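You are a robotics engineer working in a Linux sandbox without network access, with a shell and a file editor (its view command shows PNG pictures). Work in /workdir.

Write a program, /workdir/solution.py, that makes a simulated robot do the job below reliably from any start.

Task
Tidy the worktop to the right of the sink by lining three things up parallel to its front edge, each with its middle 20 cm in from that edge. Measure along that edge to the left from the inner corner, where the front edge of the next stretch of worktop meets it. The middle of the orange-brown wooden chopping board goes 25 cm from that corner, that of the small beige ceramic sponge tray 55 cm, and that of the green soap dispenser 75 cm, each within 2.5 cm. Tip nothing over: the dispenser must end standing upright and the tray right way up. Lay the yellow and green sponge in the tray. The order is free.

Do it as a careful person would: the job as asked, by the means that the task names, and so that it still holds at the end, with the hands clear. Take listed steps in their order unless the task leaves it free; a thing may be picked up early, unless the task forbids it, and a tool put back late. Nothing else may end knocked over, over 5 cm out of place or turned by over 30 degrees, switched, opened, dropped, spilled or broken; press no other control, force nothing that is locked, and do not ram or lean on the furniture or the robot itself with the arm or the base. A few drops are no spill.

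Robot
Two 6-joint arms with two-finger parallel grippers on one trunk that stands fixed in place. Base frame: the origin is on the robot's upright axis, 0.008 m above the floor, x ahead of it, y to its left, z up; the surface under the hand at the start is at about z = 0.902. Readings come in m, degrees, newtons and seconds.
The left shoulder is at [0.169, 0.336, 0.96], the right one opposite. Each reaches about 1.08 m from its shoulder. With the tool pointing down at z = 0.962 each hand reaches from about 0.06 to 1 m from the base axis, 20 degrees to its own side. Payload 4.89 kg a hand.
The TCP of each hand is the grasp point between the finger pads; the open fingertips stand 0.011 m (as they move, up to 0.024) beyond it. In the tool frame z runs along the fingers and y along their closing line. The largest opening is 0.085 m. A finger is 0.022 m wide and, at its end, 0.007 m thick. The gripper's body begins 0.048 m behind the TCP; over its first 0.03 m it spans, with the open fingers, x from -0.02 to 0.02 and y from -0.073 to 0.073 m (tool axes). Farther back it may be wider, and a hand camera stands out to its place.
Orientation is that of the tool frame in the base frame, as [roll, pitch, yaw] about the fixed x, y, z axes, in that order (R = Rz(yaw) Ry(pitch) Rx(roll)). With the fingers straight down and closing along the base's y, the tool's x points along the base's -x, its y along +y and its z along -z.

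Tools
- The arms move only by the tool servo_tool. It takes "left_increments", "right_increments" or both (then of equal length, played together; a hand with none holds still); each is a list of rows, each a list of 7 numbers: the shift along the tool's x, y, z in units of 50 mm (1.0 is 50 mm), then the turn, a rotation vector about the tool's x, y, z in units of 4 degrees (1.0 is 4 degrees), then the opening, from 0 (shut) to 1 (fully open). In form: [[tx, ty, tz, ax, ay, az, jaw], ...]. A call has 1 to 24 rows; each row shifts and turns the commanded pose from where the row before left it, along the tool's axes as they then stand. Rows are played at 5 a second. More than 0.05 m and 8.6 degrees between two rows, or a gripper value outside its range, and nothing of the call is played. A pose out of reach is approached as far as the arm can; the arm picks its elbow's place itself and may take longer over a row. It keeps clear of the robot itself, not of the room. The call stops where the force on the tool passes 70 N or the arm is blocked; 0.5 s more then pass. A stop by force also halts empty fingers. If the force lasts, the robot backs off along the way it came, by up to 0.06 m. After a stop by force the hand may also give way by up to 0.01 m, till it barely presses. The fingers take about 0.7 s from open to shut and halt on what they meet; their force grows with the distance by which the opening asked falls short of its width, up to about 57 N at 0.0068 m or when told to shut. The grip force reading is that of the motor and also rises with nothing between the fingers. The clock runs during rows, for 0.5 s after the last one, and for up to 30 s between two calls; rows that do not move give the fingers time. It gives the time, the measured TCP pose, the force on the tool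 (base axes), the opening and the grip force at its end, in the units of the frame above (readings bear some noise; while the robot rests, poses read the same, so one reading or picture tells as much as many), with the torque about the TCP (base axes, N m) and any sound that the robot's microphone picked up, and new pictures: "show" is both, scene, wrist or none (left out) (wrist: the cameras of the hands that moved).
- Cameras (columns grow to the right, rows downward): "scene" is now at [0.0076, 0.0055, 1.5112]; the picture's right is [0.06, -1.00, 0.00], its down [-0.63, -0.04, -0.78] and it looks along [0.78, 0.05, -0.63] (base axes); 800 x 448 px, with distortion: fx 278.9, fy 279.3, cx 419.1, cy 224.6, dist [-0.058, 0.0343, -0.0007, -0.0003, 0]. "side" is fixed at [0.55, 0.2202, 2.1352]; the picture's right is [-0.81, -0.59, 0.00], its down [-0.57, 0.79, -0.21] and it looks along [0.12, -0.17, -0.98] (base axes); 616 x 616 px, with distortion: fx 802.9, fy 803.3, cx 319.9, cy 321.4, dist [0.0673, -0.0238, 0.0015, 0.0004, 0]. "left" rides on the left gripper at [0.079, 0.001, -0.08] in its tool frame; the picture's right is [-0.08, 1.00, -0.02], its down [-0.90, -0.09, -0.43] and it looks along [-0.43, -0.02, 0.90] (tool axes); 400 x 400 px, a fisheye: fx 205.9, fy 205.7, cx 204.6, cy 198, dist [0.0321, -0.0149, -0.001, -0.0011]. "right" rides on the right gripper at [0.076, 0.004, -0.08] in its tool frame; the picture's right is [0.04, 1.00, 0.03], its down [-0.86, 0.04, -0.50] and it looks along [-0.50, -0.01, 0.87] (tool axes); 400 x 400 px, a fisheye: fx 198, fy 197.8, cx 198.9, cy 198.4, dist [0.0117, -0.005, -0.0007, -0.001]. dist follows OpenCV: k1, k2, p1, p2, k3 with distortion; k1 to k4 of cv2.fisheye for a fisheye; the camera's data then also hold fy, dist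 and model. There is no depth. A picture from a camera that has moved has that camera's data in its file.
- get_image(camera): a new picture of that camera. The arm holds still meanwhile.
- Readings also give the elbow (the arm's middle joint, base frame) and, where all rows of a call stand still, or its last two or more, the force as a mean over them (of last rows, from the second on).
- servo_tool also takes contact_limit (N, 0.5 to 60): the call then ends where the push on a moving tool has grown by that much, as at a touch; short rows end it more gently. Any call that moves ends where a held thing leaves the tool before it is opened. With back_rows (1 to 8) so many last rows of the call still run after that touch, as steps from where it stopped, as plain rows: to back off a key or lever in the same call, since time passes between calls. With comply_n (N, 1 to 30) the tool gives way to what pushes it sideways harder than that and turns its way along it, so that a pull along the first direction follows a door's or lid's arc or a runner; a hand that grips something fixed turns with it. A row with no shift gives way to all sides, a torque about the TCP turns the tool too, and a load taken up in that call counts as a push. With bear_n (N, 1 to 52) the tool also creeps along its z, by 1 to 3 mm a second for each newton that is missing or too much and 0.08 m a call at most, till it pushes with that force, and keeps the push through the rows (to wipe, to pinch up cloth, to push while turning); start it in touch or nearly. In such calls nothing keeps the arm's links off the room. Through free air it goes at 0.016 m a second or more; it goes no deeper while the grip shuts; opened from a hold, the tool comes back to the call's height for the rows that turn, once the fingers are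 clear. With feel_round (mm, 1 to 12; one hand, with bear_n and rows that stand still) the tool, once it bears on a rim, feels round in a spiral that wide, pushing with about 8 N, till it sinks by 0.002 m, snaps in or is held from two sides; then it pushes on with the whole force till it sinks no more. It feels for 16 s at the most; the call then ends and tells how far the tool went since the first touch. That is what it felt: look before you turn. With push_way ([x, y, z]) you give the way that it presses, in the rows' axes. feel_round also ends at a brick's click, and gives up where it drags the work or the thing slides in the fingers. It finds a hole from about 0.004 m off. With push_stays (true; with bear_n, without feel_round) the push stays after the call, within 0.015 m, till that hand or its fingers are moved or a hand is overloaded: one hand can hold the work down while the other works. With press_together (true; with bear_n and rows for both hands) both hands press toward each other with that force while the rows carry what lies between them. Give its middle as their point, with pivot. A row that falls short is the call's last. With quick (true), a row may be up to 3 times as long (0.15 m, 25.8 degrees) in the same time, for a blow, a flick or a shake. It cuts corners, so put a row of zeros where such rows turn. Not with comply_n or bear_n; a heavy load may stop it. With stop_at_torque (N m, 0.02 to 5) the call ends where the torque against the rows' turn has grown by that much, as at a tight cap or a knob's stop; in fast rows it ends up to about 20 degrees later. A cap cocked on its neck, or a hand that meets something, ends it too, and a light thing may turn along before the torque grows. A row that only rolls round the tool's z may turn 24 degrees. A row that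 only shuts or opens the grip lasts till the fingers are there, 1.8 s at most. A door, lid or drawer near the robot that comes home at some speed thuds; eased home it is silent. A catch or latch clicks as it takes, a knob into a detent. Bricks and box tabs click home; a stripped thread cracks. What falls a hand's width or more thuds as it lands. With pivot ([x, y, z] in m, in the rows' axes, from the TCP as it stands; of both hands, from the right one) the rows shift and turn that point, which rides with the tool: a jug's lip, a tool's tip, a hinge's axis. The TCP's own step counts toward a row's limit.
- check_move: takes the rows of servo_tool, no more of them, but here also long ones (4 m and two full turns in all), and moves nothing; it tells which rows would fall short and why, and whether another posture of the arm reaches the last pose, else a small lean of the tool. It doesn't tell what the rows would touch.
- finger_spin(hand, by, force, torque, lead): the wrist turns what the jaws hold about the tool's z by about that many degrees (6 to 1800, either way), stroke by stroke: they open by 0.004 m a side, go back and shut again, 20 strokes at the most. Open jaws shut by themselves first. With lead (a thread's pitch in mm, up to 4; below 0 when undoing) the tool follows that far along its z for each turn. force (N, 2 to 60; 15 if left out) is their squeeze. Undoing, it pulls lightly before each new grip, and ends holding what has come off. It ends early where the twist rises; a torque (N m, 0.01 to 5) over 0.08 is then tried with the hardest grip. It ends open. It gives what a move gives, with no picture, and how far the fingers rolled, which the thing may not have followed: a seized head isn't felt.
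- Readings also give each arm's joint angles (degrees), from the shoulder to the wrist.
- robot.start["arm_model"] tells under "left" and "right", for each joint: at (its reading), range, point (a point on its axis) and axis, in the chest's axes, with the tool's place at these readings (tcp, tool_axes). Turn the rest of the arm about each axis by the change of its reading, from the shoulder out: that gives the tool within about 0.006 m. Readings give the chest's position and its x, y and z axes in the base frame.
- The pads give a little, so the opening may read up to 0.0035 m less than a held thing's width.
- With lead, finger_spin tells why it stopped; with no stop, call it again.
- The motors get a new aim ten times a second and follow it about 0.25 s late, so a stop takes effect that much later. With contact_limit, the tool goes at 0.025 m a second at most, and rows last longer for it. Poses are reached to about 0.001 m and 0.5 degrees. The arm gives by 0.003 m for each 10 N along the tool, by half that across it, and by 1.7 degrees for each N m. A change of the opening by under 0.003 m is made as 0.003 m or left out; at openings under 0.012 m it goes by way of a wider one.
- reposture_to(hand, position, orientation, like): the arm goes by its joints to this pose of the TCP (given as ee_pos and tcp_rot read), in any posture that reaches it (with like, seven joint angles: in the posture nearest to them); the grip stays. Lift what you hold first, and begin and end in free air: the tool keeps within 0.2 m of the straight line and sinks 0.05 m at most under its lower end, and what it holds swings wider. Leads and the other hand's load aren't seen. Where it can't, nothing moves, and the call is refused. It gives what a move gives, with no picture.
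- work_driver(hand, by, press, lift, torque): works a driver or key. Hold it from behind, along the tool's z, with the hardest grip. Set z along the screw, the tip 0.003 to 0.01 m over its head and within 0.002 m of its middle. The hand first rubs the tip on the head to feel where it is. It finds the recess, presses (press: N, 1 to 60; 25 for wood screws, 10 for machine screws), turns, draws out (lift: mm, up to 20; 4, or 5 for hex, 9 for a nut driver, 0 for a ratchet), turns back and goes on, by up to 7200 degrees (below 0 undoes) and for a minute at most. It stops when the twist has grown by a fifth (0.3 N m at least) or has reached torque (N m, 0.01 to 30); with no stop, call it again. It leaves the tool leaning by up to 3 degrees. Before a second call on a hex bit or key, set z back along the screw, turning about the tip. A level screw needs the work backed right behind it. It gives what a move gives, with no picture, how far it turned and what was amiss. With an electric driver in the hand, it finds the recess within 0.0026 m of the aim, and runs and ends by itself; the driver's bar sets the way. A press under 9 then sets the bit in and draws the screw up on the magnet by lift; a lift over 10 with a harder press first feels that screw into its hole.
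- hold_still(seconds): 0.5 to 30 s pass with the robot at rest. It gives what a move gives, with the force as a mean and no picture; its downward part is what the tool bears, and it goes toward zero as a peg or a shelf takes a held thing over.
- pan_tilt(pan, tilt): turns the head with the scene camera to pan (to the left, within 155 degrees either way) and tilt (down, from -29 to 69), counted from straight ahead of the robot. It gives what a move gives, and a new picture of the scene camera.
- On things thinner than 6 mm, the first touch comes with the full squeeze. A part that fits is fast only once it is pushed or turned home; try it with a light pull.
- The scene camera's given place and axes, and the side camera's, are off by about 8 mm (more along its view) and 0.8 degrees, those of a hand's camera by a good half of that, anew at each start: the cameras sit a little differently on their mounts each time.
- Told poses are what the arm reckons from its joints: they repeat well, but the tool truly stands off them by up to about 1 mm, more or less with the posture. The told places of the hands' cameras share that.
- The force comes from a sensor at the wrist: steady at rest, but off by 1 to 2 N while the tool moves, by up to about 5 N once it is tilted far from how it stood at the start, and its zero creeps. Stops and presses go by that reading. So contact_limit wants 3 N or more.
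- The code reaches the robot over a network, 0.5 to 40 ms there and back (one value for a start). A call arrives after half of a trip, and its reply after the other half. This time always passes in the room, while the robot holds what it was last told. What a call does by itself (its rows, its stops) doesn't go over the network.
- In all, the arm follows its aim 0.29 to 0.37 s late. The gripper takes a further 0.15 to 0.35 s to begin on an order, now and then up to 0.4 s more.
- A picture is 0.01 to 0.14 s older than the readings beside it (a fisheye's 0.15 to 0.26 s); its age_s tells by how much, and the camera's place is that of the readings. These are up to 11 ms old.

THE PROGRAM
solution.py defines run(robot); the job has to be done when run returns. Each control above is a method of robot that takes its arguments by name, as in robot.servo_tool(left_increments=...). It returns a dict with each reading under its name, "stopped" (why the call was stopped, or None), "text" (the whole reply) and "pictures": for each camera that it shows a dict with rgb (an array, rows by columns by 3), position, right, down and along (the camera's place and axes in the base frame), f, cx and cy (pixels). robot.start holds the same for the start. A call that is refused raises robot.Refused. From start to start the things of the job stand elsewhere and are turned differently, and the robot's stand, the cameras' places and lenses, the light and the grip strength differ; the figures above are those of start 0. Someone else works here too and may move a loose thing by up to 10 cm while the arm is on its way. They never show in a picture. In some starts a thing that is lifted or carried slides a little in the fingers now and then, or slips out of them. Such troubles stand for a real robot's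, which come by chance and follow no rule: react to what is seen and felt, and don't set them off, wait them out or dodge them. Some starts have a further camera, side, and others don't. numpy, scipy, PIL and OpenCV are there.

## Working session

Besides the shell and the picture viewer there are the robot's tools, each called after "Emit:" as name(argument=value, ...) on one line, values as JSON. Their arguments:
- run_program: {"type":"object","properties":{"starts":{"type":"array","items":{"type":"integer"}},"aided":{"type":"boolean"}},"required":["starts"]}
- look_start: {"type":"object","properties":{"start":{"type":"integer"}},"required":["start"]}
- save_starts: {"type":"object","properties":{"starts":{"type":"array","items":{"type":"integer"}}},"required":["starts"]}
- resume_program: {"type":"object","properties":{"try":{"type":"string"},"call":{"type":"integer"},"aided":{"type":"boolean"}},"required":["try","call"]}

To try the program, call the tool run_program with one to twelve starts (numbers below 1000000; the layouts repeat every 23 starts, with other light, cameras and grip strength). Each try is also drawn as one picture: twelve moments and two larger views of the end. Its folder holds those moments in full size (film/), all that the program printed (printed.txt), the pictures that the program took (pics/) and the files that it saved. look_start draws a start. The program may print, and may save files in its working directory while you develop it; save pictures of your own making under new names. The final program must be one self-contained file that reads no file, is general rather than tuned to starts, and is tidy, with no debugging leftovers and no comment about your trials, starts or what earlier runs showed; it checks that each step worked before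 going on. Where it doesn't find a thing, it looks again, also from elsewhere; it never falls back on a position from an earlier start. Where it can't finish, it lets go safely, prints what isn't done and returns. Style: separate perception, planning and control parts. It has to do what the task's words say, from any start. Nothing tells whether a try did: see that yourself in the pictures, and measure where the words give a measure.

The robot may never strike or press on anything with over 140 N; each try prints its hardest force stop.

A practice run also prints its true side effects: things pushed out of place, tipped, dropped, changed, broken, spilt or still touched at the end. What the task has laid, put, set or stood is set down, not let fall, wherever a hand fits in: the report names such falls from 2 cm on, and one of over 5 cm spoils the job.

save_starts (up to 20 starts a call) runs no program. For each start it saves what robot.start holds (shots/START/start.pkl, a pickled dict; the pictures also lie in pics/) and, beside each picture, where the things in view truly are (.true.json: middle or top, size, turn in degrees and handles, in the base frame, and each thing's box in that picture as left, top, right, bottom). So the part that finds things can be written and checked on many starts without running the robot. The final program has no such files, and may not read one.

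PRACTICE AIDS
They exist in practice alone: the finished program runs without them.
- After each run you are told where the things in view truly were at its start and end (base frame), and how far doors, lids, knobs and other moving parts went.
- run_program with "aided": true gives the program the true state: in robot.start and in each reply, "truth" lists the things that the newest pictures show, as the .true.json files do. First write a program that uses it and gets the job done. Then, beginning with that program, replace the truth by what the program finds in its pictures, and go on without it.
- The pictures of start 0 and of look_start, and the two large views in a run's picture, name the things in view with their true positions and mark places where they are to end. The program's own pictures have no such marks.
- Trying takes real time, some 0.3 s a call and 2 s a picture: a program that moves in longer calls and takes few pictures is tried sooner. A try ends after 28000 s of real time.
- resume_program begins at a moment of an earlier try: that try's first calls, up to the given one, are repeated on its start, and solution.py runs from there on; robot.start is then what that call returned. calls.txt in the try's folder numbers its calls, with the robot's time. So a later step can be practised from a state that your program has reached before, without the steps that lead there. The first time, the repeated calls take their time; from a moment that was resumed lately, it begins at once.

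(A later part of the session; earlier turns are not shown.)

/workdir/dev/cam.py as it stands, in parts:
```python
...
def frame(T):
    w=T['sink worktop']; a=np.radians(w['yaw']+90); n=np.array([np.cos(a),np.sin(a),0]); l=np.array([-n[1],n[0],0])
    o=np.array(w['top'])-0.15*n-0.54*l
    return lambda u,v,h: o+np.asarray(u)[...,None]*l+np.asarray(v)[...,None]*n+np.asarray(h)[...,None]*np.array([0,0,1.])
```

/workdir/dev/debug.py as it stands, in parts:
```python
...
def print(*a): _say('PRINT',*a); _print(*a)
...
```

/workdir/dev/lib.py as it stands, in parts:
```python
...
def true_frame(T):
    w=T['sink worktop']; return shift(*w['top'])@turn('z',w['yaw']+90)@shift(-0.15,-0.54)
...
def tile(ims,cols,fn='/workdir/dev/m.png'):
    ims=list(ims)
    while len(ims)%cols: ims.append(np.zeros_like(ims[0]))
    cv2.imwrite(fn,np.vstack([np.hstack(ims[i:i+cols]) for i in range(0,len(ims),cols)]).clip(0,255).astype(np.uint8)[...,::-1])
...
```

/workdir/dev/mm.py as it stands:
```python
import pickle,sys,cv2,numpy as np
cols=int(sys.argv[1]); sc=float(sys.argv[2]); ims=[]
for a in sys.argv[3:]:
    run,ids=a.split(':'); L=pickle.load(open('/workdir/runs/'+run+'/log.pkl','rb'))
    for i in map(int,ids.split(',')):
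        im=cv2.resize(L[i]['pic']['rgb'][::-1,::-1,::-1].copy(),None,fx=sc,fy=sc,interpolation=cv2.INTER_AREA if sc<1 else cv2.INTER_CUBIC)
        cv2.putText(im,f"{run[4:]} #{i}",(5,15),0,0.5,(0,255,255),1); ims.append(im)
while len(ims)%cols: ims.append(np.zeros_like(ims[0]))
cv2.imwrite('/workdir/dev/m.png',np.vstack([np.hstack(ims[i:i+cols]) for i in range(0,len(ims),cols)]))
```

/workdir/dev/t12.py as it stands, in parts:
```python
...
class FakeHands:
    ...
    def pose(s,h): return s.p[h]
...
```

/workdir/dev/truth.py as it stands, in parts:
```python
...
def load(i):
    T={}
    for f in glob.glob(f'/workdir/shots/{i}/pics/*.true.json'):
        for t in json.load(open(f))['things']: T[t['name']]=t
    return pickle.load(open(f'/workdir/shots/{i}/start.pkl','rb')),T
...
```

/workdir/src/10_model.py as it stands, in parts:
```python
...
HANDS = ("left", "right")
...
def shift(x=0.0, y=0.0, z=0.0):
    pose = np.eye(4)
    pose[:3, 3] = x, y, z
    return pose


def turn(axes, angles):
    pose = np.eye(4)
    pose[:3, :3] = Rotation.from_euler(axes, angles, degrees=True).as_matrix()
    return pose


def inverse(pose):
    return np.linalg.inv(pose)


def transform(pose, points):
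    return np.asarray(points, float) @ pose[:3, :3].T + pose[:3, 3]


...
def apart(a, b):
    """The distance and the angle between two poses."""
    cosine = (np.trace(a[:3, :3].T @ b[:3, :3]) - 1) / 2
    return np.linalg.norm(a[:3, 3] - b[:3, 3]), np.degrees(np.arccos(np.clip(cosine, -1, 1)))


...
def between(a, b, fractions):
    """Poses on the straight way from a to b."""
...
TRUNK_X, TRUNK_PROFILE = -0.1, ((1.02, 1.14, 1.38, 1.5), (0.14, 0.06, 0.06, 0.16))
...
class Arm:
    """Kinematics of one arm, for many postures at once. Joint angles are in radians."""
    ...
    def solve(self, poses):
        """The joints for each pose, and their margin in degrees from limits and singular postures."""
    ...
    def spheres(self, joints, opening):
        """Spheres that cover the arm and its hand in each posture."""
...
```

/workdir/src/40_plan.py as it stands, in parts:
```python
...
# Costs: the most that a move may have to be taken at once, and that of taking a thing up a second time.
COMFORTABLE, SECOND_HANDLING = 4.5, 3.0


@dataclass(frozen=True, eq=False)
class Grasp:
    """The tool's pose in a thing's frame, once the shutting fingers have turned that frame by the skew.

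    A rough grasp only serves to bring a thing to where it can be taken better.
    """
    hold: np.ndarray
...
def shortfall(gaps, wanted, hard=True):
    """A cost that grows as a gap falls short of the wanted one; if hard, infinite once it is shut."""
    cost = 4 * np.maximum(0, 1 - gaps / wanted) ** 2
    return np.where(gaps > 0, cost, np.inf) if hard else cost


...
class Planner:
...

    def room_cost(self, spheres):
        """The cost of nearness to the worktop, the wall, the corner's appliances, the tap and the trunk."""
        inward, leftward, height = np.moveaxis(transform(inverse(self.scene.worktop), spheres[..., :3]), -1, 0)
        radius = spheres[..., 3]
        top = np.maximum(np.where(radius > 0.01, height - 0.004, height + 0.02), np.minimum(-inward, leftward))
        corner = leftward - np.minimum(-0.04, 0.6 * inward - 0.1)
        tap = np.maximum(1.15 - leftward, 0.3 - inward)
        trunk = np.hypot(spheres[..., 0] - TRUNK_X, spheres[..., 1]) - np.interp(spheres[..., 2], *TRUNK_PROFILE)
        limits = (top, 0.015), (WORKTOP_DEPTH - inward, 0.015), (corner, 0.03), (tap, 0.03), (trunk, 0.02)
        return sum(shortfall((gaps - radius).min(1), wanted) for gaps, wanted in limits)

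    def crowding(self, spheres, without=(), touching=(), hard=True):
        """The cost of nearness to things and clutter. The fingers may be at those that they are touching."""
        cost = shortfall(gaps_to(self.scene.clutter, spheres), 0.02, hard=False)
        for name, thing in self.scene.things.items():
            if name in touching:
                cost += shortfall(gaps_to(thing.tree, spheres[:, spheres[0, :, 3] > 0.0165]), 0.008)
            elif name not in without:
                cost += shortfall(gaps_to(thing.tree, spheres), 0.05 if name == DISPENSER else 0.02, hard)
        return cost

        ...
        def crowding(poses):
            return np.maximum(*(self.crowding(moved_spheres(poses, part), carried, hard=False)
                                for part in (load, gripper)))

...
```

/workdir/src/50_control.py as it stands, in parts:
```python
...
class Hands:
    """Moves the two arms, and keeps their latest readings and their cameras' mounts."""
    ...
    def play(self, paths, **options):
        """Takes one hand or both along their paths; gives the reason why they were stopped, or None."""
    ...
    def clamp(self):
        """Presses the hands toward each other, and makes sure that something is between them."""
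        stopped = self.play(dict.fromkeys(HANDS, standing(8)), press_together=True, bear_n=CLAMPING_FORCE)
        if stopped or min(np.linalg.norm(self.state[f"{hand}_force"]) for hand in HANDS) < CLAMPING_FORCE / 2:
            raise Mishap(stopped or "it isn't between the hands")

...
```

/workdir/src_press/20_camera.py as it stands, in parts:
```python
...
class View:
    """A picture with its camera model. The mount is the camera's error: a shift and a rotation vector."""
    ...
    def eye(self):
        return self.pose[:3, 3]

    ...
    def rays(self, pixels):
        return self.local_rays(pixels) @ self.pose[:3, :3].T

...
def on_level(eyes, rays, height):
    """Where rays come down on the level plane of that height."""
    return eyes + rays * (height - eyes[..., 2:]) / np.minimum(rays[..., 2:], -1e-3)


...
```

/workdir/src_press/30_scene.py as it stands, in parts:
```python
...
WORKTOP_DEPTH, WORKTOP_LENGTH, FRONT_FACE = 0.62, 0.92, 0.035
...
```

View /workdir/runs/015_start48/film.png

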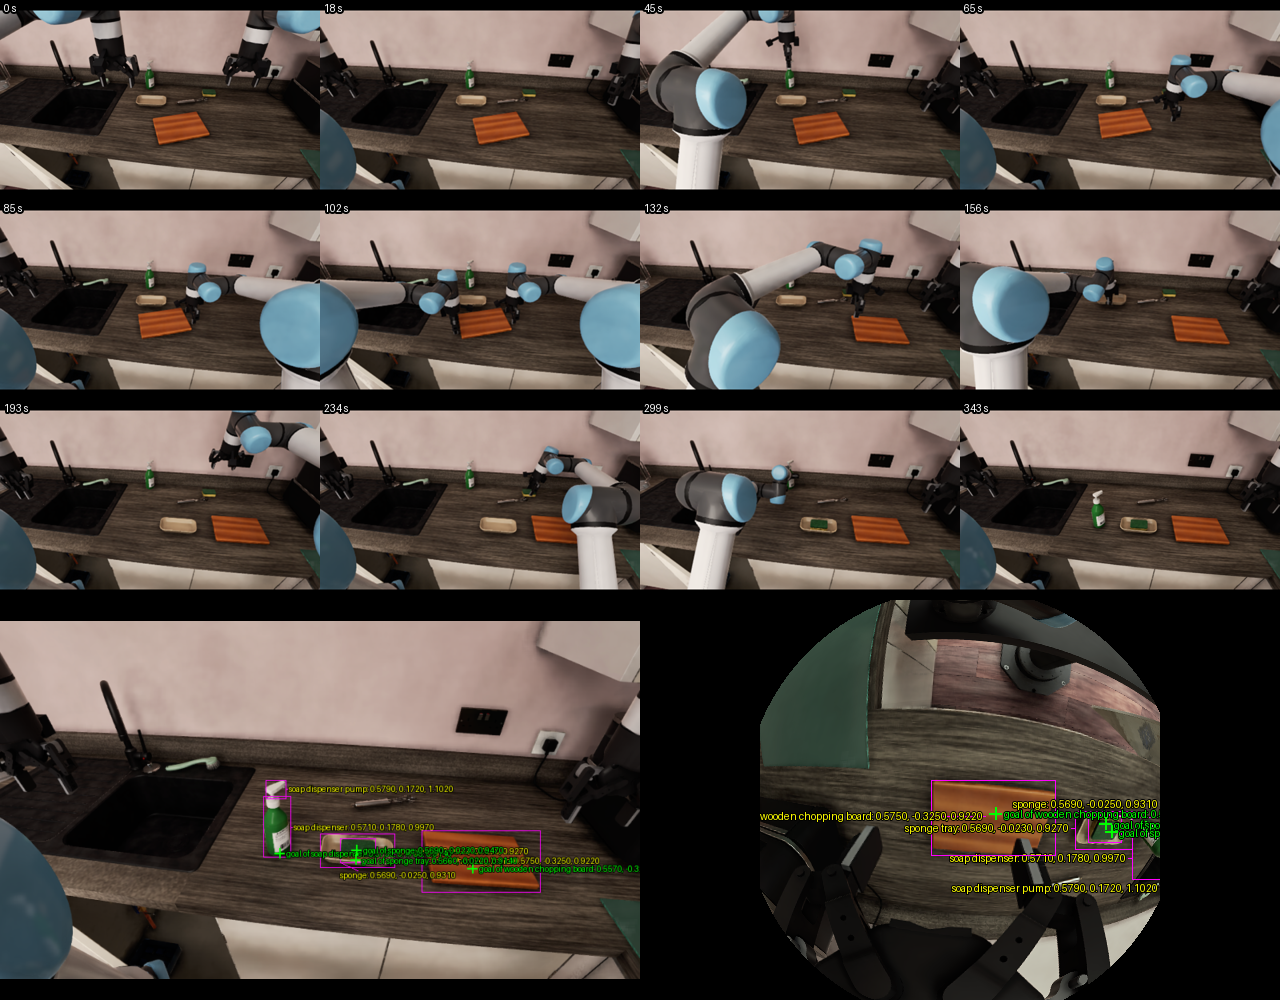

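```bash
cd /workdir && cat dev/t12.py | head -40; grep -n -B3 -A6 "PRINT Starting again with the sponge" runs/015_start48/debug.txt | cut -c1-220; grep -n "servo_tool" runs/015_start53/calls.txt | awk '$2>85 && $2<99'
```

```text
exec(open('/workdir/dev/lib.py').read())
sys.path.insert(0,'dev'); from truth import load
class FakeHands:
    def __init__(s,st): s.arms={h:Arm(st,h) for h in HANDS}; s.p={}
    def pose(s,h): return s.p[h]
    def opening(s,h): return 0.085
    def can_follow(s,h,w): return True
def whisk_pts(T):
    w=T['whisk']; 
    if 'corners' in w:
        c=np.array(w['corners'])[:,:2]; e=max([c[1]-c[0],c[2]-c[1]],key=np.linalg.norm); yaw=np.degrees(np.arctan2(e[1],e[0]))
    else: yaw=w['yaw']
    P=shift(*w['centre'][:2],T['sink worktop']['top'][2])@turn('z',yaw)
    return transform(P,np.vstack([grid(np.arange(-.11,.111,.006),np.arange(-.018,.019,.006),z).reshape(-1,3) for z in (.008,.018,.028)]))
if __name__=='__main__':
  jig=float(sys.argv[1]); rng=np.random.default_rng(int(sys.argv[2]))
  for i in [int(a) for a in sys.argv[3:]] or range(23):
    st,T=load(i); F=true_frame(T); sc=Scene(F)
    if any(TN[n] not in T for n in TN): print(i,'missing'); continue
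    sc.things={n:true_thing(T,n) for n in TN}
    if 'whisk' in T: sc.clutter=cKDTree(whisk_pts(T))
    H=FakeHands(st); P=Planner(H,sc); H.p={h:P.parking(h) for h in HANDS}
    todo=[BOARD,TRAY,SPONGE,DISPENSER]; out=[]; jigged=set()
    while todo and len(out)<8:
        t=time.time(); m=P.next_move([n for n in todo if n!=SPONGE or TRAY not in todo])
        if m is None: out.append('NONE %s %s'%(todo,[transform(inverse(F),sc.things[n].place)[:2] for n in todo])); break
        th=sc.things[m.name]
        if jig and m.name not in jigged:
            jigged.add(m.name)
            for k in range(50):
                a=rng.uniform(0,6.3); r=rng.uniform(0.04,jig); new=replace(th,pose=shift(r*np.cos(a),r*np.sin(a))@th.pose@turn('z',rng.uniform(-20,20)))
                b=transform(inverse(F),new.body()); oth=np.vstack([sc.clutter.data]+[x.body() for x in sc.things.values() if x is not th])
                if b[:,0].max()<.615 and b[:,0].min()>0 and b[:,1].max()<.94 and cKDTree(oth).query(new.body())[0].min()>.008: sc.things[m.name]=new; break
            continue
        H.p[other_hand(m.hand)]=P.parking(other_hand(m.hand))
        if m.helping:
            H.p['right']=m.grasp.on(th); wl=P.way_to('left',m.helping.on(th)@shift(0,0,-.13)); out.append('(%s %.2f %.2f)'%(len(wl) if wl else 'X',m.helping.cost,np.linalg.norm(m.helping.hold[:2,3]))); H.p['right']=P.parking('right')
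        g=m.grasp.on(th); w=P.way_to(m.hand,g@shift(0,0,-STANDOFFS[m.name][0])); H.p[m.hand]=m.goal@m.grasp.hold@shift(0,0,-STANDOFFS[m.name][0]); w2=P.way_to(m.hand,P.parking(m.hand))
        done=apart(m.goal,goal_of(sc,m.name))[0]<0.001
        out.append('%s%s %s c%.1f(g%.1f) L%.0f w%s%s %.0fs'%(m.name[-4:],'' if done else '*',m.hand[0],m.cost,m.grasp.cost,sum(p[2,3]-F[2,3]>.03 for p in m.route),len(w) if w else 'X',len(w2) if w2 else 'X',time.time()-t))
51-171.2 #27 l tray(u0.551 v0.202 d4 s1.00 e[1 0]/-1 t0)
52-171.2 PLAN sponge right c3.1 g0.1 skew180 hop11 rough0 10.4s
53-186.8    servo r 17 {} h0.2496 F [-0.3, 0.2, 0.3] M [0.0, -0.05, 0.0] w 0.0853 0.0 stopped in row 10 (right hand): the arm was blocked (forearm on something outside); the co
54:190.2 PRINT Starting again with the sponge: stopped in row 10 (right hand): the arm was blocked (forearm on something outside); the commanded pose is now the measured one
55-191.2 #28 r oard(u0.248 v0.217 d4 s1.00 e[1 0]/0 t0) tray(u0.551 v0.202 d4 s1.00 e[1 0]/-1 t0)
56-194.1 #29 r onge(u0.359 v0.524 d7 s1.01 e[0 0]/-1 tNone)
57-194.1 PLAN sponge right c3.1 g0.1 skew0 hop11 rough0 7.6s
58-194.1    servo r 15 {} h0.1897 F [-0.8, 0.6, 0.3] M [-0.1, -0.14, -0.05] w 0.0853 0.0 stopped in row 14 (right hand): the arm was blocked; the commanded pose is now the measure
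59:206.2 PRINT Starting again with the sponge: stopped in row 14 (right hand): the arm was blocked; the commanded pose is now the measured one
60-207.3 #30 r tray(u0.551 v0.202 d4 s1.00 e[1 0]/-1 t0) onge(u0.359 v0.525 d4 s1.00 e[0 0]/0 tNone)
61-207.3 PLAN sponge right c4.0 g0.1 skew180 hop10 rough0 9.0s
62-221.5    servo r 1 {} h0.1587 F [-1.3, 0.7, -0.1] M [-0.09, -0.19, -0.06] w 0.0724 0.1 
63-223.8 #31 r onge(u0.359 v0.524 d5 s1.02 e[0 0]/0 tNone)
64-223.8    servo r 6 {'contact_limit': 5.0} h0.0906 F [-1.4, 1.1, 0.5] M [-0.17, -0.2, -0.05] w 0.0724 0.0 
65-228.9 #32 r onge(u0.360 v0.525 d3 s1.02 e[0 1]/1 tNone)
66:66 86.9 s servo_tool
69:69 90.5 s servo_tool
70:70 95.2 s servo_tool
71:71 96.1 s servo_tool
72:72 97.2 s servo_tool
```

```bash
cd /workdir && cat dev/lib.py | head -30; cat > dev/t24.py <<'E'
exec(open('/workdir/dev/lib.py').read())
L=pickle.load(open('runs/015_start48/log.pkl','rb'))
for i in (28,30):
    e=L[i]; st=e['st']; A=Arm(st,'right'); j=np.radians(st['right_joint angles'])[A.used]
    S=A.spheres(j[None],0.085)[0]; P=transform(inverse(e['worktop']),S[:,:3])
    print(i,st['right_joint angles'],st['right_ee_pos'],st['right_tcp_rot'])
    for p,r in zip(P[-24::2],S[-24::2,3]): print('  v%.3f u%.3f h%.3f r%.3f'%(*p,r))
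E
python dev/t24.py; python dev/mm.py 3 1.0 015_start48:28,30,4
```

```text
import glob,pickle,sys,time
exec(compile(''.join(open(f).read() for f in sorted(glob.glob('/workdir/src/*.py'))),'ALL','exec'))
np.set_printoptions(precision=4,suppress=True,linewidth=170)
def true_frame(T):
    w=T['sink worktop']; return shift(*w['top'])@turn('z',w['yaw']+90)@shift(-0.15,-0.54)
def load_views(run):
    L=pickle.load(open(run+'/log.pkl','rb'))
    n=int(run.split('start')[-1]); s0=L[0]['st'] if 'arm_model' in L[0]['st'] else pickle.load(open(f'/workdir/shots/{n}/start.pkl','rb'))
    arms={h:Arm(s0,h) for h in HANDS}; V=[]
    for e in L:
        sp=np.vstack([arms[h].spheres(np.radians(e['st'][h+'_joint angles'])[arms[h].used][None],e['st'][h+'_gripper_width'])[0] for h in HANDS])
        v=View(e['cam'],e['pic'],sp,np.zeros(6)); v.tag=e['tag']; v.T=e['T']; v.st=e['st']; V.append(v)
    return V,arms
def tile(ims,cols,fn='/workdir/dev/m.png'):
    ims=list(ims)
    while len(ims)%cols: ims.append(np.zeros_like(ims[0]))
    cv2.imwrite(fn,np.vstack([np.hstack(ims[i:i+cols]) for i in range(0,len(ims),cols)]).clip(0,255).astype(np.uint8)[...,::-1])
import os
def calibrated(run):
    V,arms=load_views(run); z=V[0].T['sink worktop']['top'][2]; fn='/workdir/dev/cal_'+os.path.basename(run)+'.pkl'
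    if os.path.exists(fn): M=pickle.load(open(fn,'rb'))
    else:
        M={}
        for h in HANDS:
            vs=[v for v in V if v.camera==h][:7]
            for it in range(2):
                M[h]=calibrate(vs,z,0.0003)[0]
                for v in vs: v.remount(M[h])
        pickle.dump(M,open(fn,'wb'))
    for v in V:
28 [-2.8, 16.5, 0.0, 67.4, 81.0, 86.8, 19.5] [0.6647, -0.3014, 1.1628] [177.9, -3.8, 157.7]
  v-0.176 u0.144 h0.454 r0.052
  v-0.078 u0.142 h0.465 r0.052
  v0.019 u0.139 h0.475 r0.052
  v0.116 u0.137 h0.486 r0.052
  v0.214 u0.134 h0.496 r0.052
  v0.214 u0.140 h0.496 r0.046
  v0.216 u0.221 h0.496 r0.046
  v0.182 u0.262 h0.498 r0.046
  v0.249 u0.261 h0.494 r0.046
  v0.317 u0.259 h0.491 r0.046
  v0.318 u0.258 h0.515 r0.046
  v0.317 u0.259 h0.492 r0.046
30 [0.1, 34.8, 0.0, 51.3, 88.5, 79.1, -64.2] [0.8034, -0.2386, 1.1029] [177.5, 10.9, -115.7]
  v-0.054 u0.153 h0.396 r0.052
  v0.043 u0.156 h0.403 r0.052
  v0.141 u0.158 h0.409 r0.052
  v0.239 u0.161 h0.416 r0.052
  v0.337 u0.163 h0.423 r0.052
  v0.336 u0.169 h0.423 r0.046
  v0.334 u0.250 h0.423 r0.046
  v0.298 u0.289 h0.421 r0.046
  v0.366 u0.291 h0.424 r0.046
  v0.433 u0.293 h0.427 r0.046
  v0.432 u0.288 h0.450 r0.046
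  v0.433 u0.293 h0.428 r0.046
```

Emit:
look_start(start=48)

```text
time_s: 0.0
left_ee_pos: [0.4344, 0.1909, 1.244]
left_tcp_rot: [180.0, 0.0, -180.0]
left_force: [0.0, 0.0, 0.0]
left_moment: [0.0, 0.0, 0.0]
left_gripper_width: 0.0853
left_gripper_force: 0.1
left_joint angles: [13.7, -8.1, 0.0, 82.5, 74.4, 90.0, 13.7]
left_elbow: [0.0, 0.4269, 1.3809]
right_ee_pos: [0.5111, -0.2301, 1.2244]
right_tcp_rot: [-180.0, -0.1, 180.0]
right_force: [0.0, 0.0, 0.0]
right_moment: [0.0, 0.0, 0.0]
right_gripper_width: 0.0853
right_gripper_force: 0.0
right_joint angles: [6.9, -1.7, 0.0, 79.6, 77.9, 90.0, 6.9]
right_elbow: [0.047, -0.4148, 1.3849]
chest position: [-0.0001, 0.0001, 0.9601]
chest axes: [[1.0, 0.0, 0.0], [0.0, 1.0, 0.0], [0.0, 0.0, 1.0]]
head pan, tilt: [4.6, 36.0]
pictures: runs/016_start48/pics/000_scene.png, runs/016_start48/pics/000_right.png, runs/016_start48/pics/000_left.png, runs/016_start48/pics/000_side.png
```

View /workdir/runs/016_start48/pics/000_scene.png

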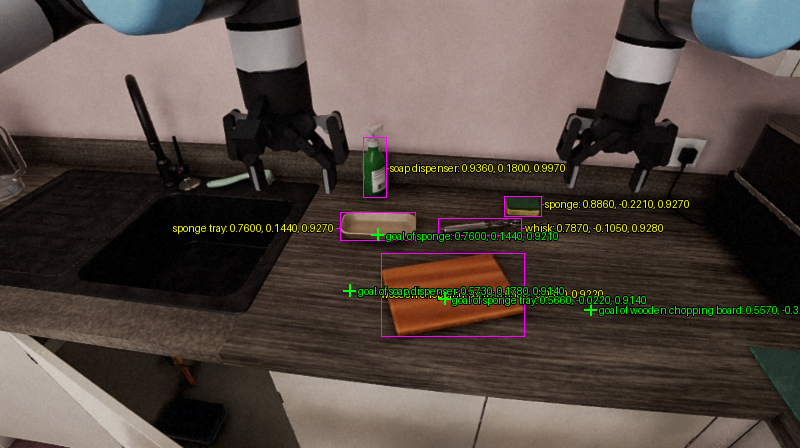

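View /workdir/runs/016_start48/pics/000_side.png

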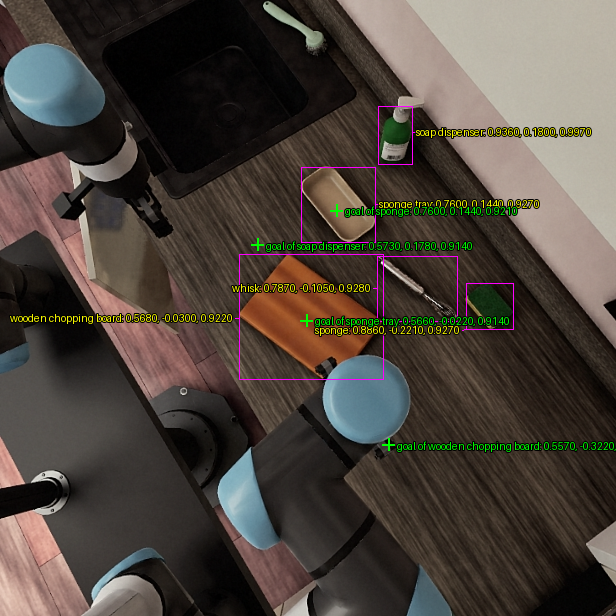

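```bash
cd /workdir && cat > solution.py <<'E'
import pickle
def run(robot):
    out=[robot.start.get('truth')]
    robot.servo_tool(right_increments=[[0.5,0.5,0.3,0,0,0,1]]*6)
    for pan,tilt in ((-35,10),):
        r=robot.pan_tilt(pan=pan,tilt=tilt); out.append((r['pictures']['scene'],r.get('truth')))
        for t in r.get('truth') or []:
            if 'door' in t['name'] or 'cupboard' in t['name']: print({k:v for k,v in t.items() if k in ('name','centre','size','yaw')})
    pickle.dump(out,open('o.pkl','wb'))
E
```

```text
(no output)
```

Emit:
run_program(starts=[48,57,55], aided=true)

```text
start 48: the program ran to its end; ended at 3 s after 2 calls; force stops 0; side effects: none; picture: runs/017_start48/film.png
truly, at the start (base frame, m): soap dispenser middle [0.936, 0.18, 0.997], turned 145.0 degrees; sink worktop top [0.516, -0.031, 0.914], turned -92.0 degrees; wooden chopping board middle [0.568, -0.03, 0.922], turned -72.0 degrees; sponge tray middle [0.76, 0.144, 0.927], turned -88.0 degrees; sponge middle [0.886, -0.221, 0.927]; whisk middle [0.787, -0.105, 0.928], turned -76.0 degrees
truly, at the end (base frame, m): soap dispenser middle [0.936, 0.18, 0.997], turned 145.0 degrees; sink worktop top [0.516, -0.031, 0.914], turned -92.0 degrees; wooden chopping board middle [0.568, -0.03, 0.922], turned -72.0 degrees; sponge tray middle [0.76, 0.144, 0.927], turned -88.0 degrees; sponge middle [0.886, -0.221, 0.927]

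start 57: the program ran to its end; ended at 3 s after 2 calls; force stops 0; side effects: none; picture: runs/017_start57/film.png
truly, at the start (base frame, m): soap dispenser middle [0.923, 0.328, 0.991], turned -21.0 degrees; sink worktop top [0.589, -0.019, 0.907], turned -85.0 degrees; wooden chopping board middle [0.542, -0.056, 0.916], turned -65.0 degrees; sponge tray middle [0.782, 0.219, 0.92], turned -81.0 degrees; sponge middle [0.98, -0.064, 0.92]; whisk middle [0.846, -0.065, 0.923], turned -108.0 degrees
truly, at the end (base frame, m): soap dispenser middle [0.923, 0.328, 0.991], turned -21.0 degrees; sink worktop top [0.589, -0.019, 0.907], turned -85.0 degrees; wooden chopping board middle [0.542, -0.056, 0.916], turned -65.0 degrees; sponge tray middle [0.782, 0.219, 0.92], turned -81.0 degrees; sponge middle [0.98, -0.064, 0.92]

start 55: the program ran to its end; ended at 3 s after 2 calls; force stops 0; side effects: none; picture: runs/017_start55/film.png
truly, at the start (base frame, m): soap dispenser middle [0.881, 0.127, 0.996], turned -30.0 degrees; sink worktop top [0.467, -0.084, 0.913], turned -96.0 degrees; wooden chopping board middle [0.42, -0.126, 0.921], turned -76.0 degrees; sponge tray middle [0.843, -0.042, 0.926], turned -92.0 degrees; sponge middle [0.775, -0.308, 0.926]; whisk middle [0.718, -0.105, 0.927], turned -72.0 degrees; worktop socket left switch middle [0.903, -0.486, 1.14], turned to 10.0 degrees (shut -10.0, open 10.0); worktop socket right switch middle [0.9, -0.508, 1.14], turned to 10.0 degrees (shut -10.0, open 10.0)
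truly, at the end (base frame, m): soap dispenser middle [0.881, 0.127, 0.996], turned -30.0 degrees; sink worktop top [0.467, -0.084, 0.913], turned -96.0 degrees; wooden chopping board middle [0.42, -0.126, 0.921], turned -76.0 degrees; sponge tray middle [0.843, -0.042, 0.926], turned -92.0 degrees; sponge middle [0.775, -0.308, 0.926]; whisk middle [0.718, -0.105, 0.927], turned -72.0 degrees
truly, parts that move: worktop socket left switch turns from -10 (shut) to 10 (open) degrees: 10 at the start, 10 to 10 on the way, 10 at the end; worktop socket right switch turns from -10 (shut) to 10 (open) degrees: 10 at the start, 10 to 10 on the way, 10 at the end
```

```bash
cd /workdir && cat src/*.py > solution.py && cat > dev/t25.py <<'E'
exec(open('/workdir/dev/lib.py').read())
ims=[]
for s in (48,57,55):
    o=pickle.load(open(f'runs/017_start{s}/o.pkl','rb')); ims.append(o[1][0]['rgb'][:,100:740])
tile(ims,2)
E
python dev/t25.py
```

```text
(no output)
```

View /workdir/dev/m.png

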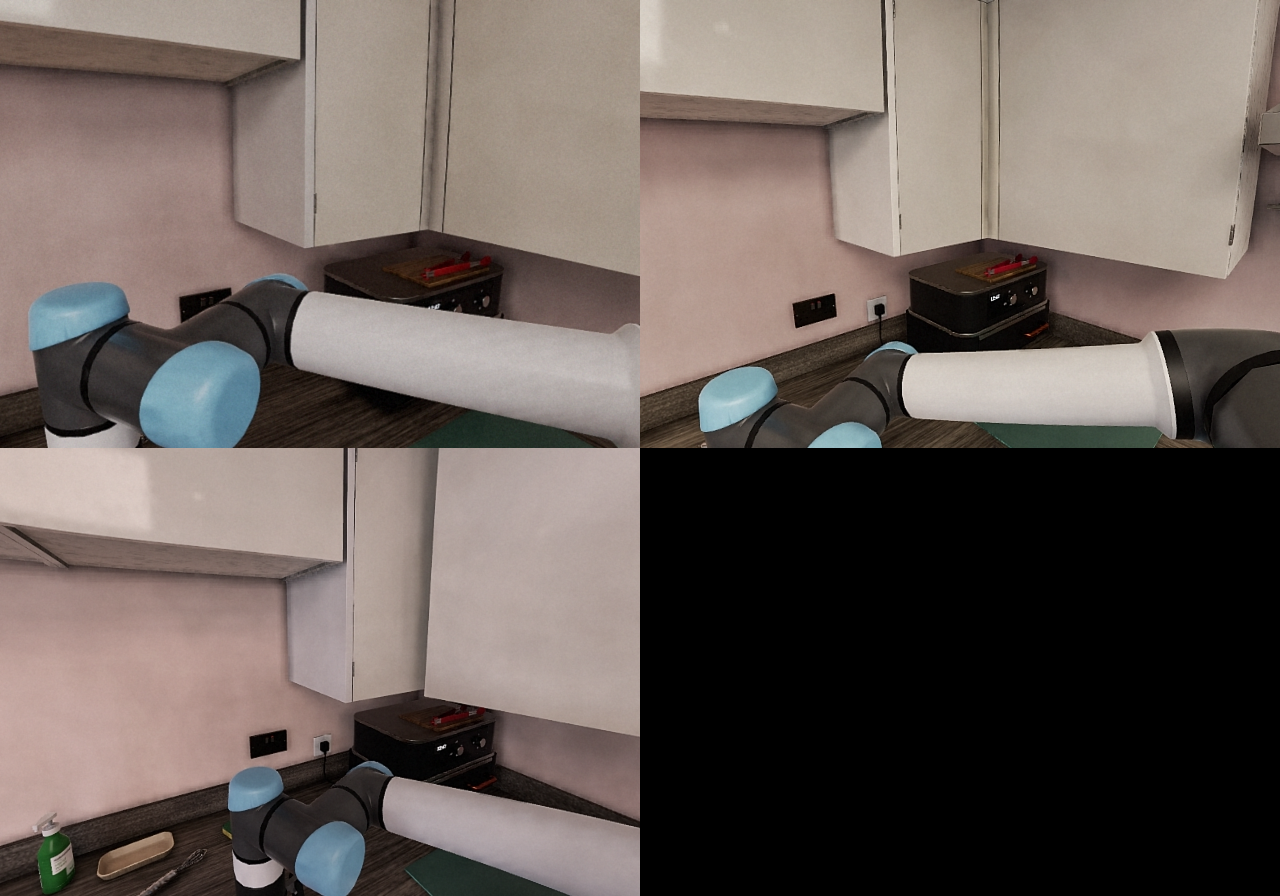

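```bash
cd /workdir && cat > dev/t25.py <<'E'
exec(open('/workdir/dev/lib.py').read())
px={48:[(306,246),(238,222),(300,59),(228,83),(432,231),(325,265),(389,300)],57:[(254,256),(196,239),(243,111),(187,125),(351,239),(270,270),(322,297)],55:[(346,254),(290,232),(342,114),(282,131),(425,249),(354,264),(420,293)]}
R={}
for s in px:
    o=pickle.load(open(f'runs/017_start{s}/o.pkl','rb')); F=true_frame({t['name']:t for t in o[0]})
    v=View('scene',o[1][0],np.zeros((0,4)),np.zeros(6)); e=transform(inverse(F),v.eye); r=v.rays(np.array(px[s])+(100,0))@F[:3,:3]; R[s]=(e,r)
    b=e+r[1]*(0.64-e[0])/r[1,0]; f=e+r[0]*(b[1]-e[1])/r[0,1]; bb=e+r[3]*(0.64-e[0])/r[3,0]; bf=e+r[2]*(b[1]-e[1])/r[2,1]
    print(s,'eye',e,'back',b,'front',f,'bridge',bb,bf,'door',e+r[4]*(b[2]-e[2])/r[4,2])
for k in (0,1,2,3,5):
    A=sum(np.eye(3)-np.outer(r[k],r[k]) for e,r in R.values()); b=sum((np.eye(3)-np.outer(r[k],r[k]))@e for e,r in R.values()); print(k,np.linalg.solve(A,b))
E
python dev/t25.py; grep -ho '"name": "[^"]*"' shots/*/pics/*.true.json | sort | uniq -c
```

```text
48 eye [-0.3661  0.4937  0.6482] back [0.64   0.0765 0.4553] front [0.2849 0.0765 0.4586] bridge [0.64   0.0945 0.8343] [0.3061 0.0765 0.8322] door [ 0.2558 -0.28    0.4553]
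57 eye [-0.4418  0.5513  0.6551] back [0.64   0.0882 0.4396] front [0.279  0.0882 0.4482] bridge [0.64   0.1024 0.8142] [0.3174 0.0882 0.8125] door [ 0.3024 -0.3144  0.4396]
55 eye [-0.3184  0.5156  0.6493] back [0.64   0.0584 0.4372] front [0.2839 0.0584 0.4378] bridge [0.64   0.0862 0.8083] [0.3152 0.0584 0.8105] door [ 0.214  -0.1797  0.4372]
0 [0.0844 0.2094 0.5097]
1 [0.2432 0.2489 0.525 ]
2 [0.0723 0.2309 0.7595]
3 [0.3063 0.2344 0.7635]
5 [0.2752 0.0376 0.4083]
      4 "name": "dish brush"
     24 "name": "mixer tap spout"
    160 "name": "sink worktop"
     76 "name": "soap dispenser pump"
    160 "name": "soap dispenser"
    160 "name": "sponge tray"
    160 "name": "sponge"
    136 "name": "whisk"
    160 "name": "wooden chopping board"
     36 "name": "worktop socket left switch"
     24 "name": "worktop socket right switch"
```

```bash
cd /workdir && cat > dev/t26.py <<'E'
exec(open('/workdir/dev/lib.py').read())
import json
o=pickle.load(open('runs/017_start48/o.pkl','rb')); F=true_frame({t['name']:t for t in o[0]})
p=json.load(open('runs/016_start48/pics/000_scene.json')); p['rgb']=np.zeros((448,800,3),np.uint8)
v=View('scene',p,np.zeros((0,4)),np.zeros(6)); P=transform(inverse(F),on_level(v.eye,v.rays([(2,336),(60,395),(110,446)]),F[2,3]-0.045)); print(P,np.degrees(np.arctan2(*(P[0]-P[2])[:2])))
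E
python dev/t26.py; python - <<'E'
import cv2,numpy as np
ims=[cv2.resize(cv2.imread(f'/workdir/shots/{i}/pics/000_scene.png'),(256,143),interpolation=cv2.INTER_AREA) for i in range(40)]
for i,im in enumerate(ims): cv2.putText(im,str(i),(3,14),0,.5,(0,255,255),1)
cv2.imwrite('/workdir/dev/m.png',np.vstack([np.hstack(ims[i:i+5]) for i in range(0,40,5)]))
E
```

```text
[[ 0.0118  1.4726 -0.045 ]
 [-0.0876  1.2334 -0.045 ]
 [-0.1543  1.075  -0.045 ]] 22.68124996173091
```

View /workdir/dev/m.png

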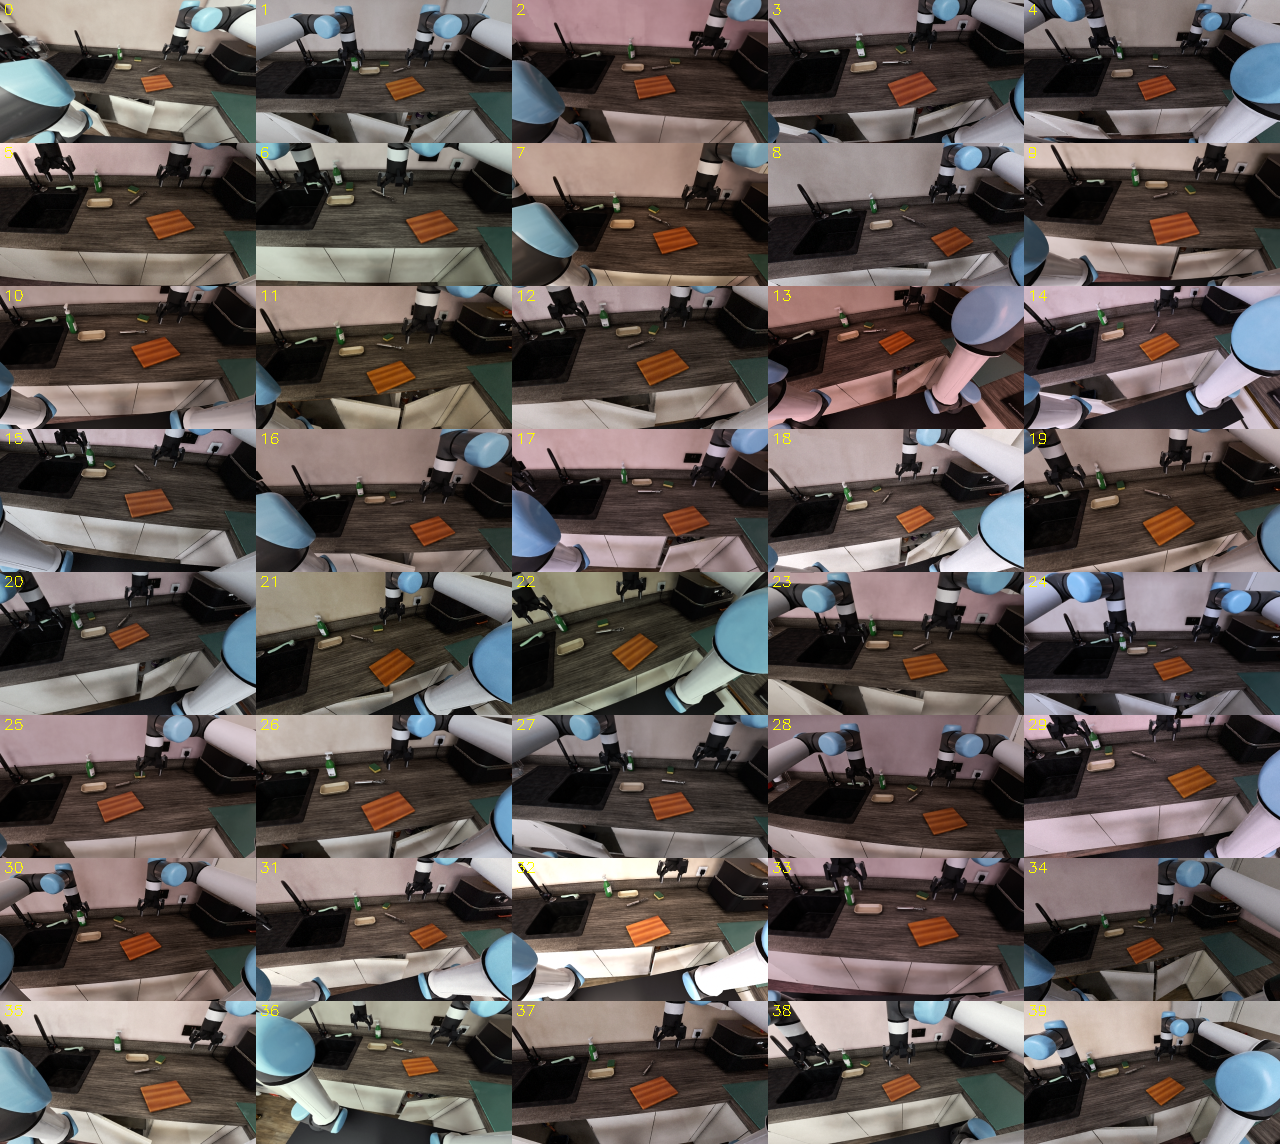

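```bash
cd /workdir && python - <<'E'
p='src/40_plan.py'; s=open(p).read()
a=s.index('    def room_cost(self'); b=s.index('    def crowding(self')
s=s[:a]+'''    def room_cost(self, spheres):
        """The cost of nearness to the worktop, the wall, the fixtures and the robot's trunk."""
        centres, radii = transform(inverse(self.scene.worktop), spheres[..., :3]), spheres[..., 3]
        inward, leftward, height = np.moveaxis(centres, -1, 0)
        top = np.maximum(height + np.where(radii > 0.01, -0.004, 0.02), np.minimum(-inward, leftward))
        girth = np.interp(spheres[..., 2], *TRUNK_PROFILE)
        trunk = np.hypot(spheres[..., 0] - TRUNK_X, spheres[..., 1]) - girth
        limits = [(top, 0.015), (WORKTOP_DEPTH - inward, 0.015), (trunk, 0.02)]
        for planes in map(np.transpose, FIXTURES.values()):
            limits.append(((centres @ planes[:3] + planes[3]).max(2), 0.03))
        return sum(shortfall((gaps - radii).min(1), wanted) for gaps, wanted in limits)

'''+s[b:]
s=s.replace('''COMFORTABLE, SECOND_HANDLING = 4.5, 3.0
''','''COMFORTABLE, SECOND_HANDLING = 4.5, 3.0
# The planes that bound each fixture, as outward normal and offset in the worktop's frame.
FIXTURES = {
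    "corner cupboard, door ajar": [(0, 1, 0, -0.1), (0, 0, -1, 0.44), (-0.9, 0.43, 0, 0.19)],
    "side cupboard, door ajar": [(0, 1, 0, 0.03), (0, 0, -1, 0.44), (-0.43, 0.9, 0, 0.12)],
    "air fryer and its lead": [(0, 1, 0, 0.05), (-1, 0, 0, 0.15)],
    "tap": [(0, -1, 0, 1.15), (-1, 0, 0, 0.3)],
}
''')
open(p,'w').write(s)
E
cat > dev/e7.py <<'E'

def run(robot):
    np.set_printoptions(precision=1,suppress=True,linewidth=200)
    H=Hands(robot)
    def show(tag,ref=None):
        P={h:H.pose(h) for h in HANDS}
        print(tag,'d%.1f'%(1000*apart(P['left'],P['right'])[0]),*[(h[0],H.state[h+'_force'],None if ref is None else np.round(1000*(P[h]-ref[h])[:3,3],1).tolist()) for h in HANDS])
    show('before'); H.clamp(); show('clamped'); print(H.state['text'][:300])
    def go(change,n,pivot):
        P={h:H.pose(h) for h in HANDS}; mid=shift(*(P['left'][:3,3]+P['right'][:3,3])/2)
        ch=between(mid,mid@change,np.linspace(0,1,n+1))@inverse(mid)
        if pivot:
            paths={h:ch@shift(*(mid-P[h])[:3,3])@P[h] for h in HANDS}
            st=H.play(paths,press_together=True,bear_n=20,pivot=transform(inverse(P['right']),mid[:3,3]).tolist())
        else: st=H.play({h:ch@P[h] for h in HANDS},press_together=True,bear_n=20)
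        show('pivot%d %s'%(pivot,st),{h:ch[-1]@P[h] for h in HANDS}); H.clamp(); show(' reclamp',{h:ch[-1]@P[h] for h in HANDS})
    go(shift(0,-0.15),14,False); go(shift(0,0.15),14,True)
    go(turn('z',-20),14,False); go(turn('z',20),14,True)
    go(shift(-0.02,-0.18)@turn('z',-20),20,True)
E
cat src/*.py dev/e7.py > solution.py
```

```text
(no output)
```

Emit:
resume_program(try="015_start53", call=68)

```text
start 53: the program ran to its end; ended at 120 s after 11 calls; force stops 0; side effects: wood board is still touched; picture: runs/018_start53/film.png
truly, at the start (base frame, m): soap dispenser middle [0.813, 0.339, 0.998], turned -71.0 degrees; sink worktop top [0.442, -0.028, 0.915], turned -89.0 degrees; wooden chopping board middle [0.524, -0.131, 0.923], turned -69.0 degrees; sponge tray middle [0.627, 0.247, 0.928], turned -85.0 degrees; sponge middle [0.85, 0.017, 0.928]; soap dispenser pump middle [0.81, 0.349, 1.103], slid to -0.0 (shut 0.0, open 0.013); whisk middle [0.707, -0.028, 0.929], turned -124.0 degrees
truly, at the end (base frame, m): soap dispenser middle [0.813, 0.339, 0.998], turned -71.0 degrees; sink worktop top [0.442, -0.028, 0.915], turned -89.0 degrees; wooden chopping board middle [0.511, -0.311, 0.923], turned -88.0 degrees; sponge tray middle [0.627, 0.247, 0.928], turned -85.0 degrees; sponge middle [0.85, 0.017, 0.928]; whisk middle [0.707, -0.028, 0.929], turned -124.0 degrees; air fryer cord middle [0.881, -0.661, 0.94]; glass worktop saver middle [0.231, -0.793, 0.917], turned -89.0 degrees
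truly, parts that move: soap dispenser pump slides from 0 (shut) to 13 (open) mm: -0 at the start, -0 to -0 on the way, -0 at the end; mixer tap spout turns from 0 (shut) to 60 (open) degrees: 42 at the start, 42 to 42 on the way, 42 at the end; worktop socket left switch turns from -10 (shut) to 10 (open) degrees: 10 at the start, 10 to 10 on the way, 10 at the end; worktop socket right switch turns from -10 (shut) to 10 (open) degrees: 10 at the start, 10 to 10 on the way, 10 at the end
before d299.9 ('l', [0.2, -0.5, 0.6], None) ('r', [0.1, -0.2, 0.2], None)
clamped d272.5 ('l', [-9.5, 18.9, 5.0], None) ('r', [8.0, -17.9, -1.8], None)
time_s: 90.2
left_ee_pos: [0.4741, -0.0047, 0.9317]
left_tcp_rot: [179.9, 0.3, -68.7]
left_force: [-9.5, 18.9, 5.0]
left_mean force: [-6.65, 13.61, 3.05]
left_moment: [0.01, -0.1, -0.09]
left_gripper_width: 0.0852
left_gripper_force: 0.7
left_joint angles: [32.7, 18.6, 0.0, 100.1, 118.4, 90.1, 144.0
pivot0 None d279.6 ('l', [-1.5, 3.6, 1.6], [-1.5, 3.6, 1.0]) ('r', [0.4, 0.4, -0.1], [1.7, -2.8, -2.2])
 reclamp d272.4 ('l', [-6.1, 17.9, 2.0], [0.2, -0.7, 0.5]) ('r', [6.1, -18.5, -2.1], [0.4, -0.5, -1.5])
pivot1 None d289.0 ('l', [-0.7, -0.9, -0.6], [-3.4, 8.3, -2.0]) ('r', [1.4, -3.5, 0.4], [2.5, -7.2, 1.7])
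 reclamp d272.1 ('l', [-9.2, 18.4, 3.1], [-0.3, 0.0, -2.0]) ('r', [7.2, -19.4, 0.4], [-0.1, 0.4, 2.0])
pivot0 None d272.4 ('l', [-2.1, 20.5, -3.0], [1.8, 0.7, -1.5]) ('r', [3.9, -19.7, -0.2], [-1.6, 0.4, -0.7])
 reclamp d272.4 ('l', [-2.7, 20.4, -2.2], [1.8, 0.7, -1.5]) ('r', [3.8, -20.0, -0.7], [-1.7, 0.4, -0.7])
pivot1 None d272.7 ('l', [-8.4, 19.4, -2.2], [2.6, 1.0, -0.1]) ('r', [8.5, -19.2, -2.3], [1.5, 0.2, -0.3])
 reclamp d272.5 ('l', [-8.3, 17.4, -2.8], [2.0, 0.8, 0.0]) ('r', [8.0, -18.4, -1.7], [1.8, 0.5, -0.3])
pivot1 None d299.7 ('l', [-0.4, 3.6, 0.3], [-4.2, 13.4, 4.7]) ('r', [0.1, 0.3, 0.2], [2.9, -13.7, -1.1])
 reclamp d272.3 ('l', [-1.4, 20.8, 1.8], [-2.7, -0.4, 4.4]) ('r', [0.4, -19.1, -1.8], [1.6, -0.2, -1.0])
```

```bash
cd /workdir && cat > dev/e7.py <<'E'

def run(robot):
    np.set_printoptions(precision=1,suppress=True,linewidth=200)
    H=Hands(robot)
    def show(tag,ref=None):
        P={h:H.pose(h) for h in HANDS}
        print(tag,'d%.1f'%(1000*apart(P['left'],P['right'])[0]),*[(h[0],H.state[h+'_force'],None if ref is None else np.round(1000*(P[h]-ref[h])[:3,3],1).tolist()) for h in HANDS])
    H.clamp(); show('clamped'); H.state=robot.hold_still(seconds=1); show('held')
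    def go(change,n):
        P={h:H.pose(h) for h in HANDS}; mid=shift(*(P['left'][:3,3]+P['right'][:3,3])/2)
        ch=between(mid,mid@change,np.linspace(0,1,n+1))@inverse(mid)
        st=H.play({h:ch@P[h] for h in HANDS})
        show('plain %s'%(st),{h:ch[-1]@P[h] for h in HANDS})
    go(shift(0,-0.15),14); go(shift(0,0.15),14)
    go(shift(-0.04,-0.19)@turn('z',-20),20); H.clamp(); show('clamped')
E
cat src/*.py dev/e7.py > solution.py
```

```text
(no output)
```

Emit:
resume_program(try="015_start53", call=68)

```text
start 53: the program ran to its end; ended at 106 s after 6 calls; force stops 0; side effects: wood board is still touched; picture: runs/019_start53/film.png
truly, at the start (base frame, m): soap dispenser middle [0.813, 0.339, 0.998], turned -71.0 degrees; sink worktop top [0.442, -0.028, 0.915], turned -89.0 degrees; wooden chopping board middle [0.524, -0.131, 0.923], turned -69.0 degrees; sponge tray middle [0.627, 0.247, 0.928], turned -85.0 degrees; sponge middle [0.85, 0.017, 0.928]; soap dispenser pump middle [0.81, 0.349, 1.103], slid to -0.0 (shut 0.0, open 0.013); whisk middle [0.707, -0.028, 0.929], turned -124.0 degrees
truly, at the end (base frame, m): soap dispenser middle [0.813, 0.339, 0.998], turned -71.0 degrees; sink worktop top [0.442, -0.028, 0.915], turned -89.0 degrees; wooden chopping board middle [0.485, -0.321, 0.923], turned -89.0 degrees; sponge tray middle [0.627, 0.247, 0.928], turned -85.0 degrees; sponge middle [0.85, 0.017, 0.928]; whisk middle [0.707, -0.028, 0.929], turned -124.0 degrees; glass worktop saver middle [0.231, -0.793, 0.917], turned -89.0 degrees; air fryer cord middle [0.881, -0.661, 0.94]
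truly, parts that move: soap dispenser pump slides from 0 (shut) to 13 (open) mm: -0 at the start, -0 to -0 on the way, -0 at the end; worktop socket left switch turns from -10 (shut) to 10 (open) degrees: 10 at the start, 10 to 10 on the way, 10 at the end; worktop socket right switch turns from -10 (shut) to 10 (open) degrees: 10 at the start, 10 to 10 on the way, 10 at the end
clamped d272.3 ('l', [-9.5, 18.9, 5.0], None) ('r', [8.0, -17.9, -1.8], None)
held d272.3 ('l', [-9.5, 18.7, 4.6], None) ('r', [7.8, -18.3, -1.7], None)
plain None d272.4 ('l', [-6.8, 19.8, 0.2], [0.2, 0.4, 0.0]) ('r', [6.3, -14.7, 2.0], [0.7, 0.5, -0.2])
plain None d272.4 ('l', [-6.5, 14.7, 1.5], [-0.6, -2.1, -1.5]) ('r', [6.9, -19.6, 0.4], [-0.1, -1.9, -0.7])
plain None d272.7 ('l', [-2.3, 18.0, -2.1], [1.4, 2.0, -1.0]) ('r', [2.5, -17.1, -2.3], [-1.4, 1.6, -1.3])
clamped d272.6 ('l', [-3.1, 20.6, -1.5], None) ('r', [2.6, -20.0, -2.7], None)
```

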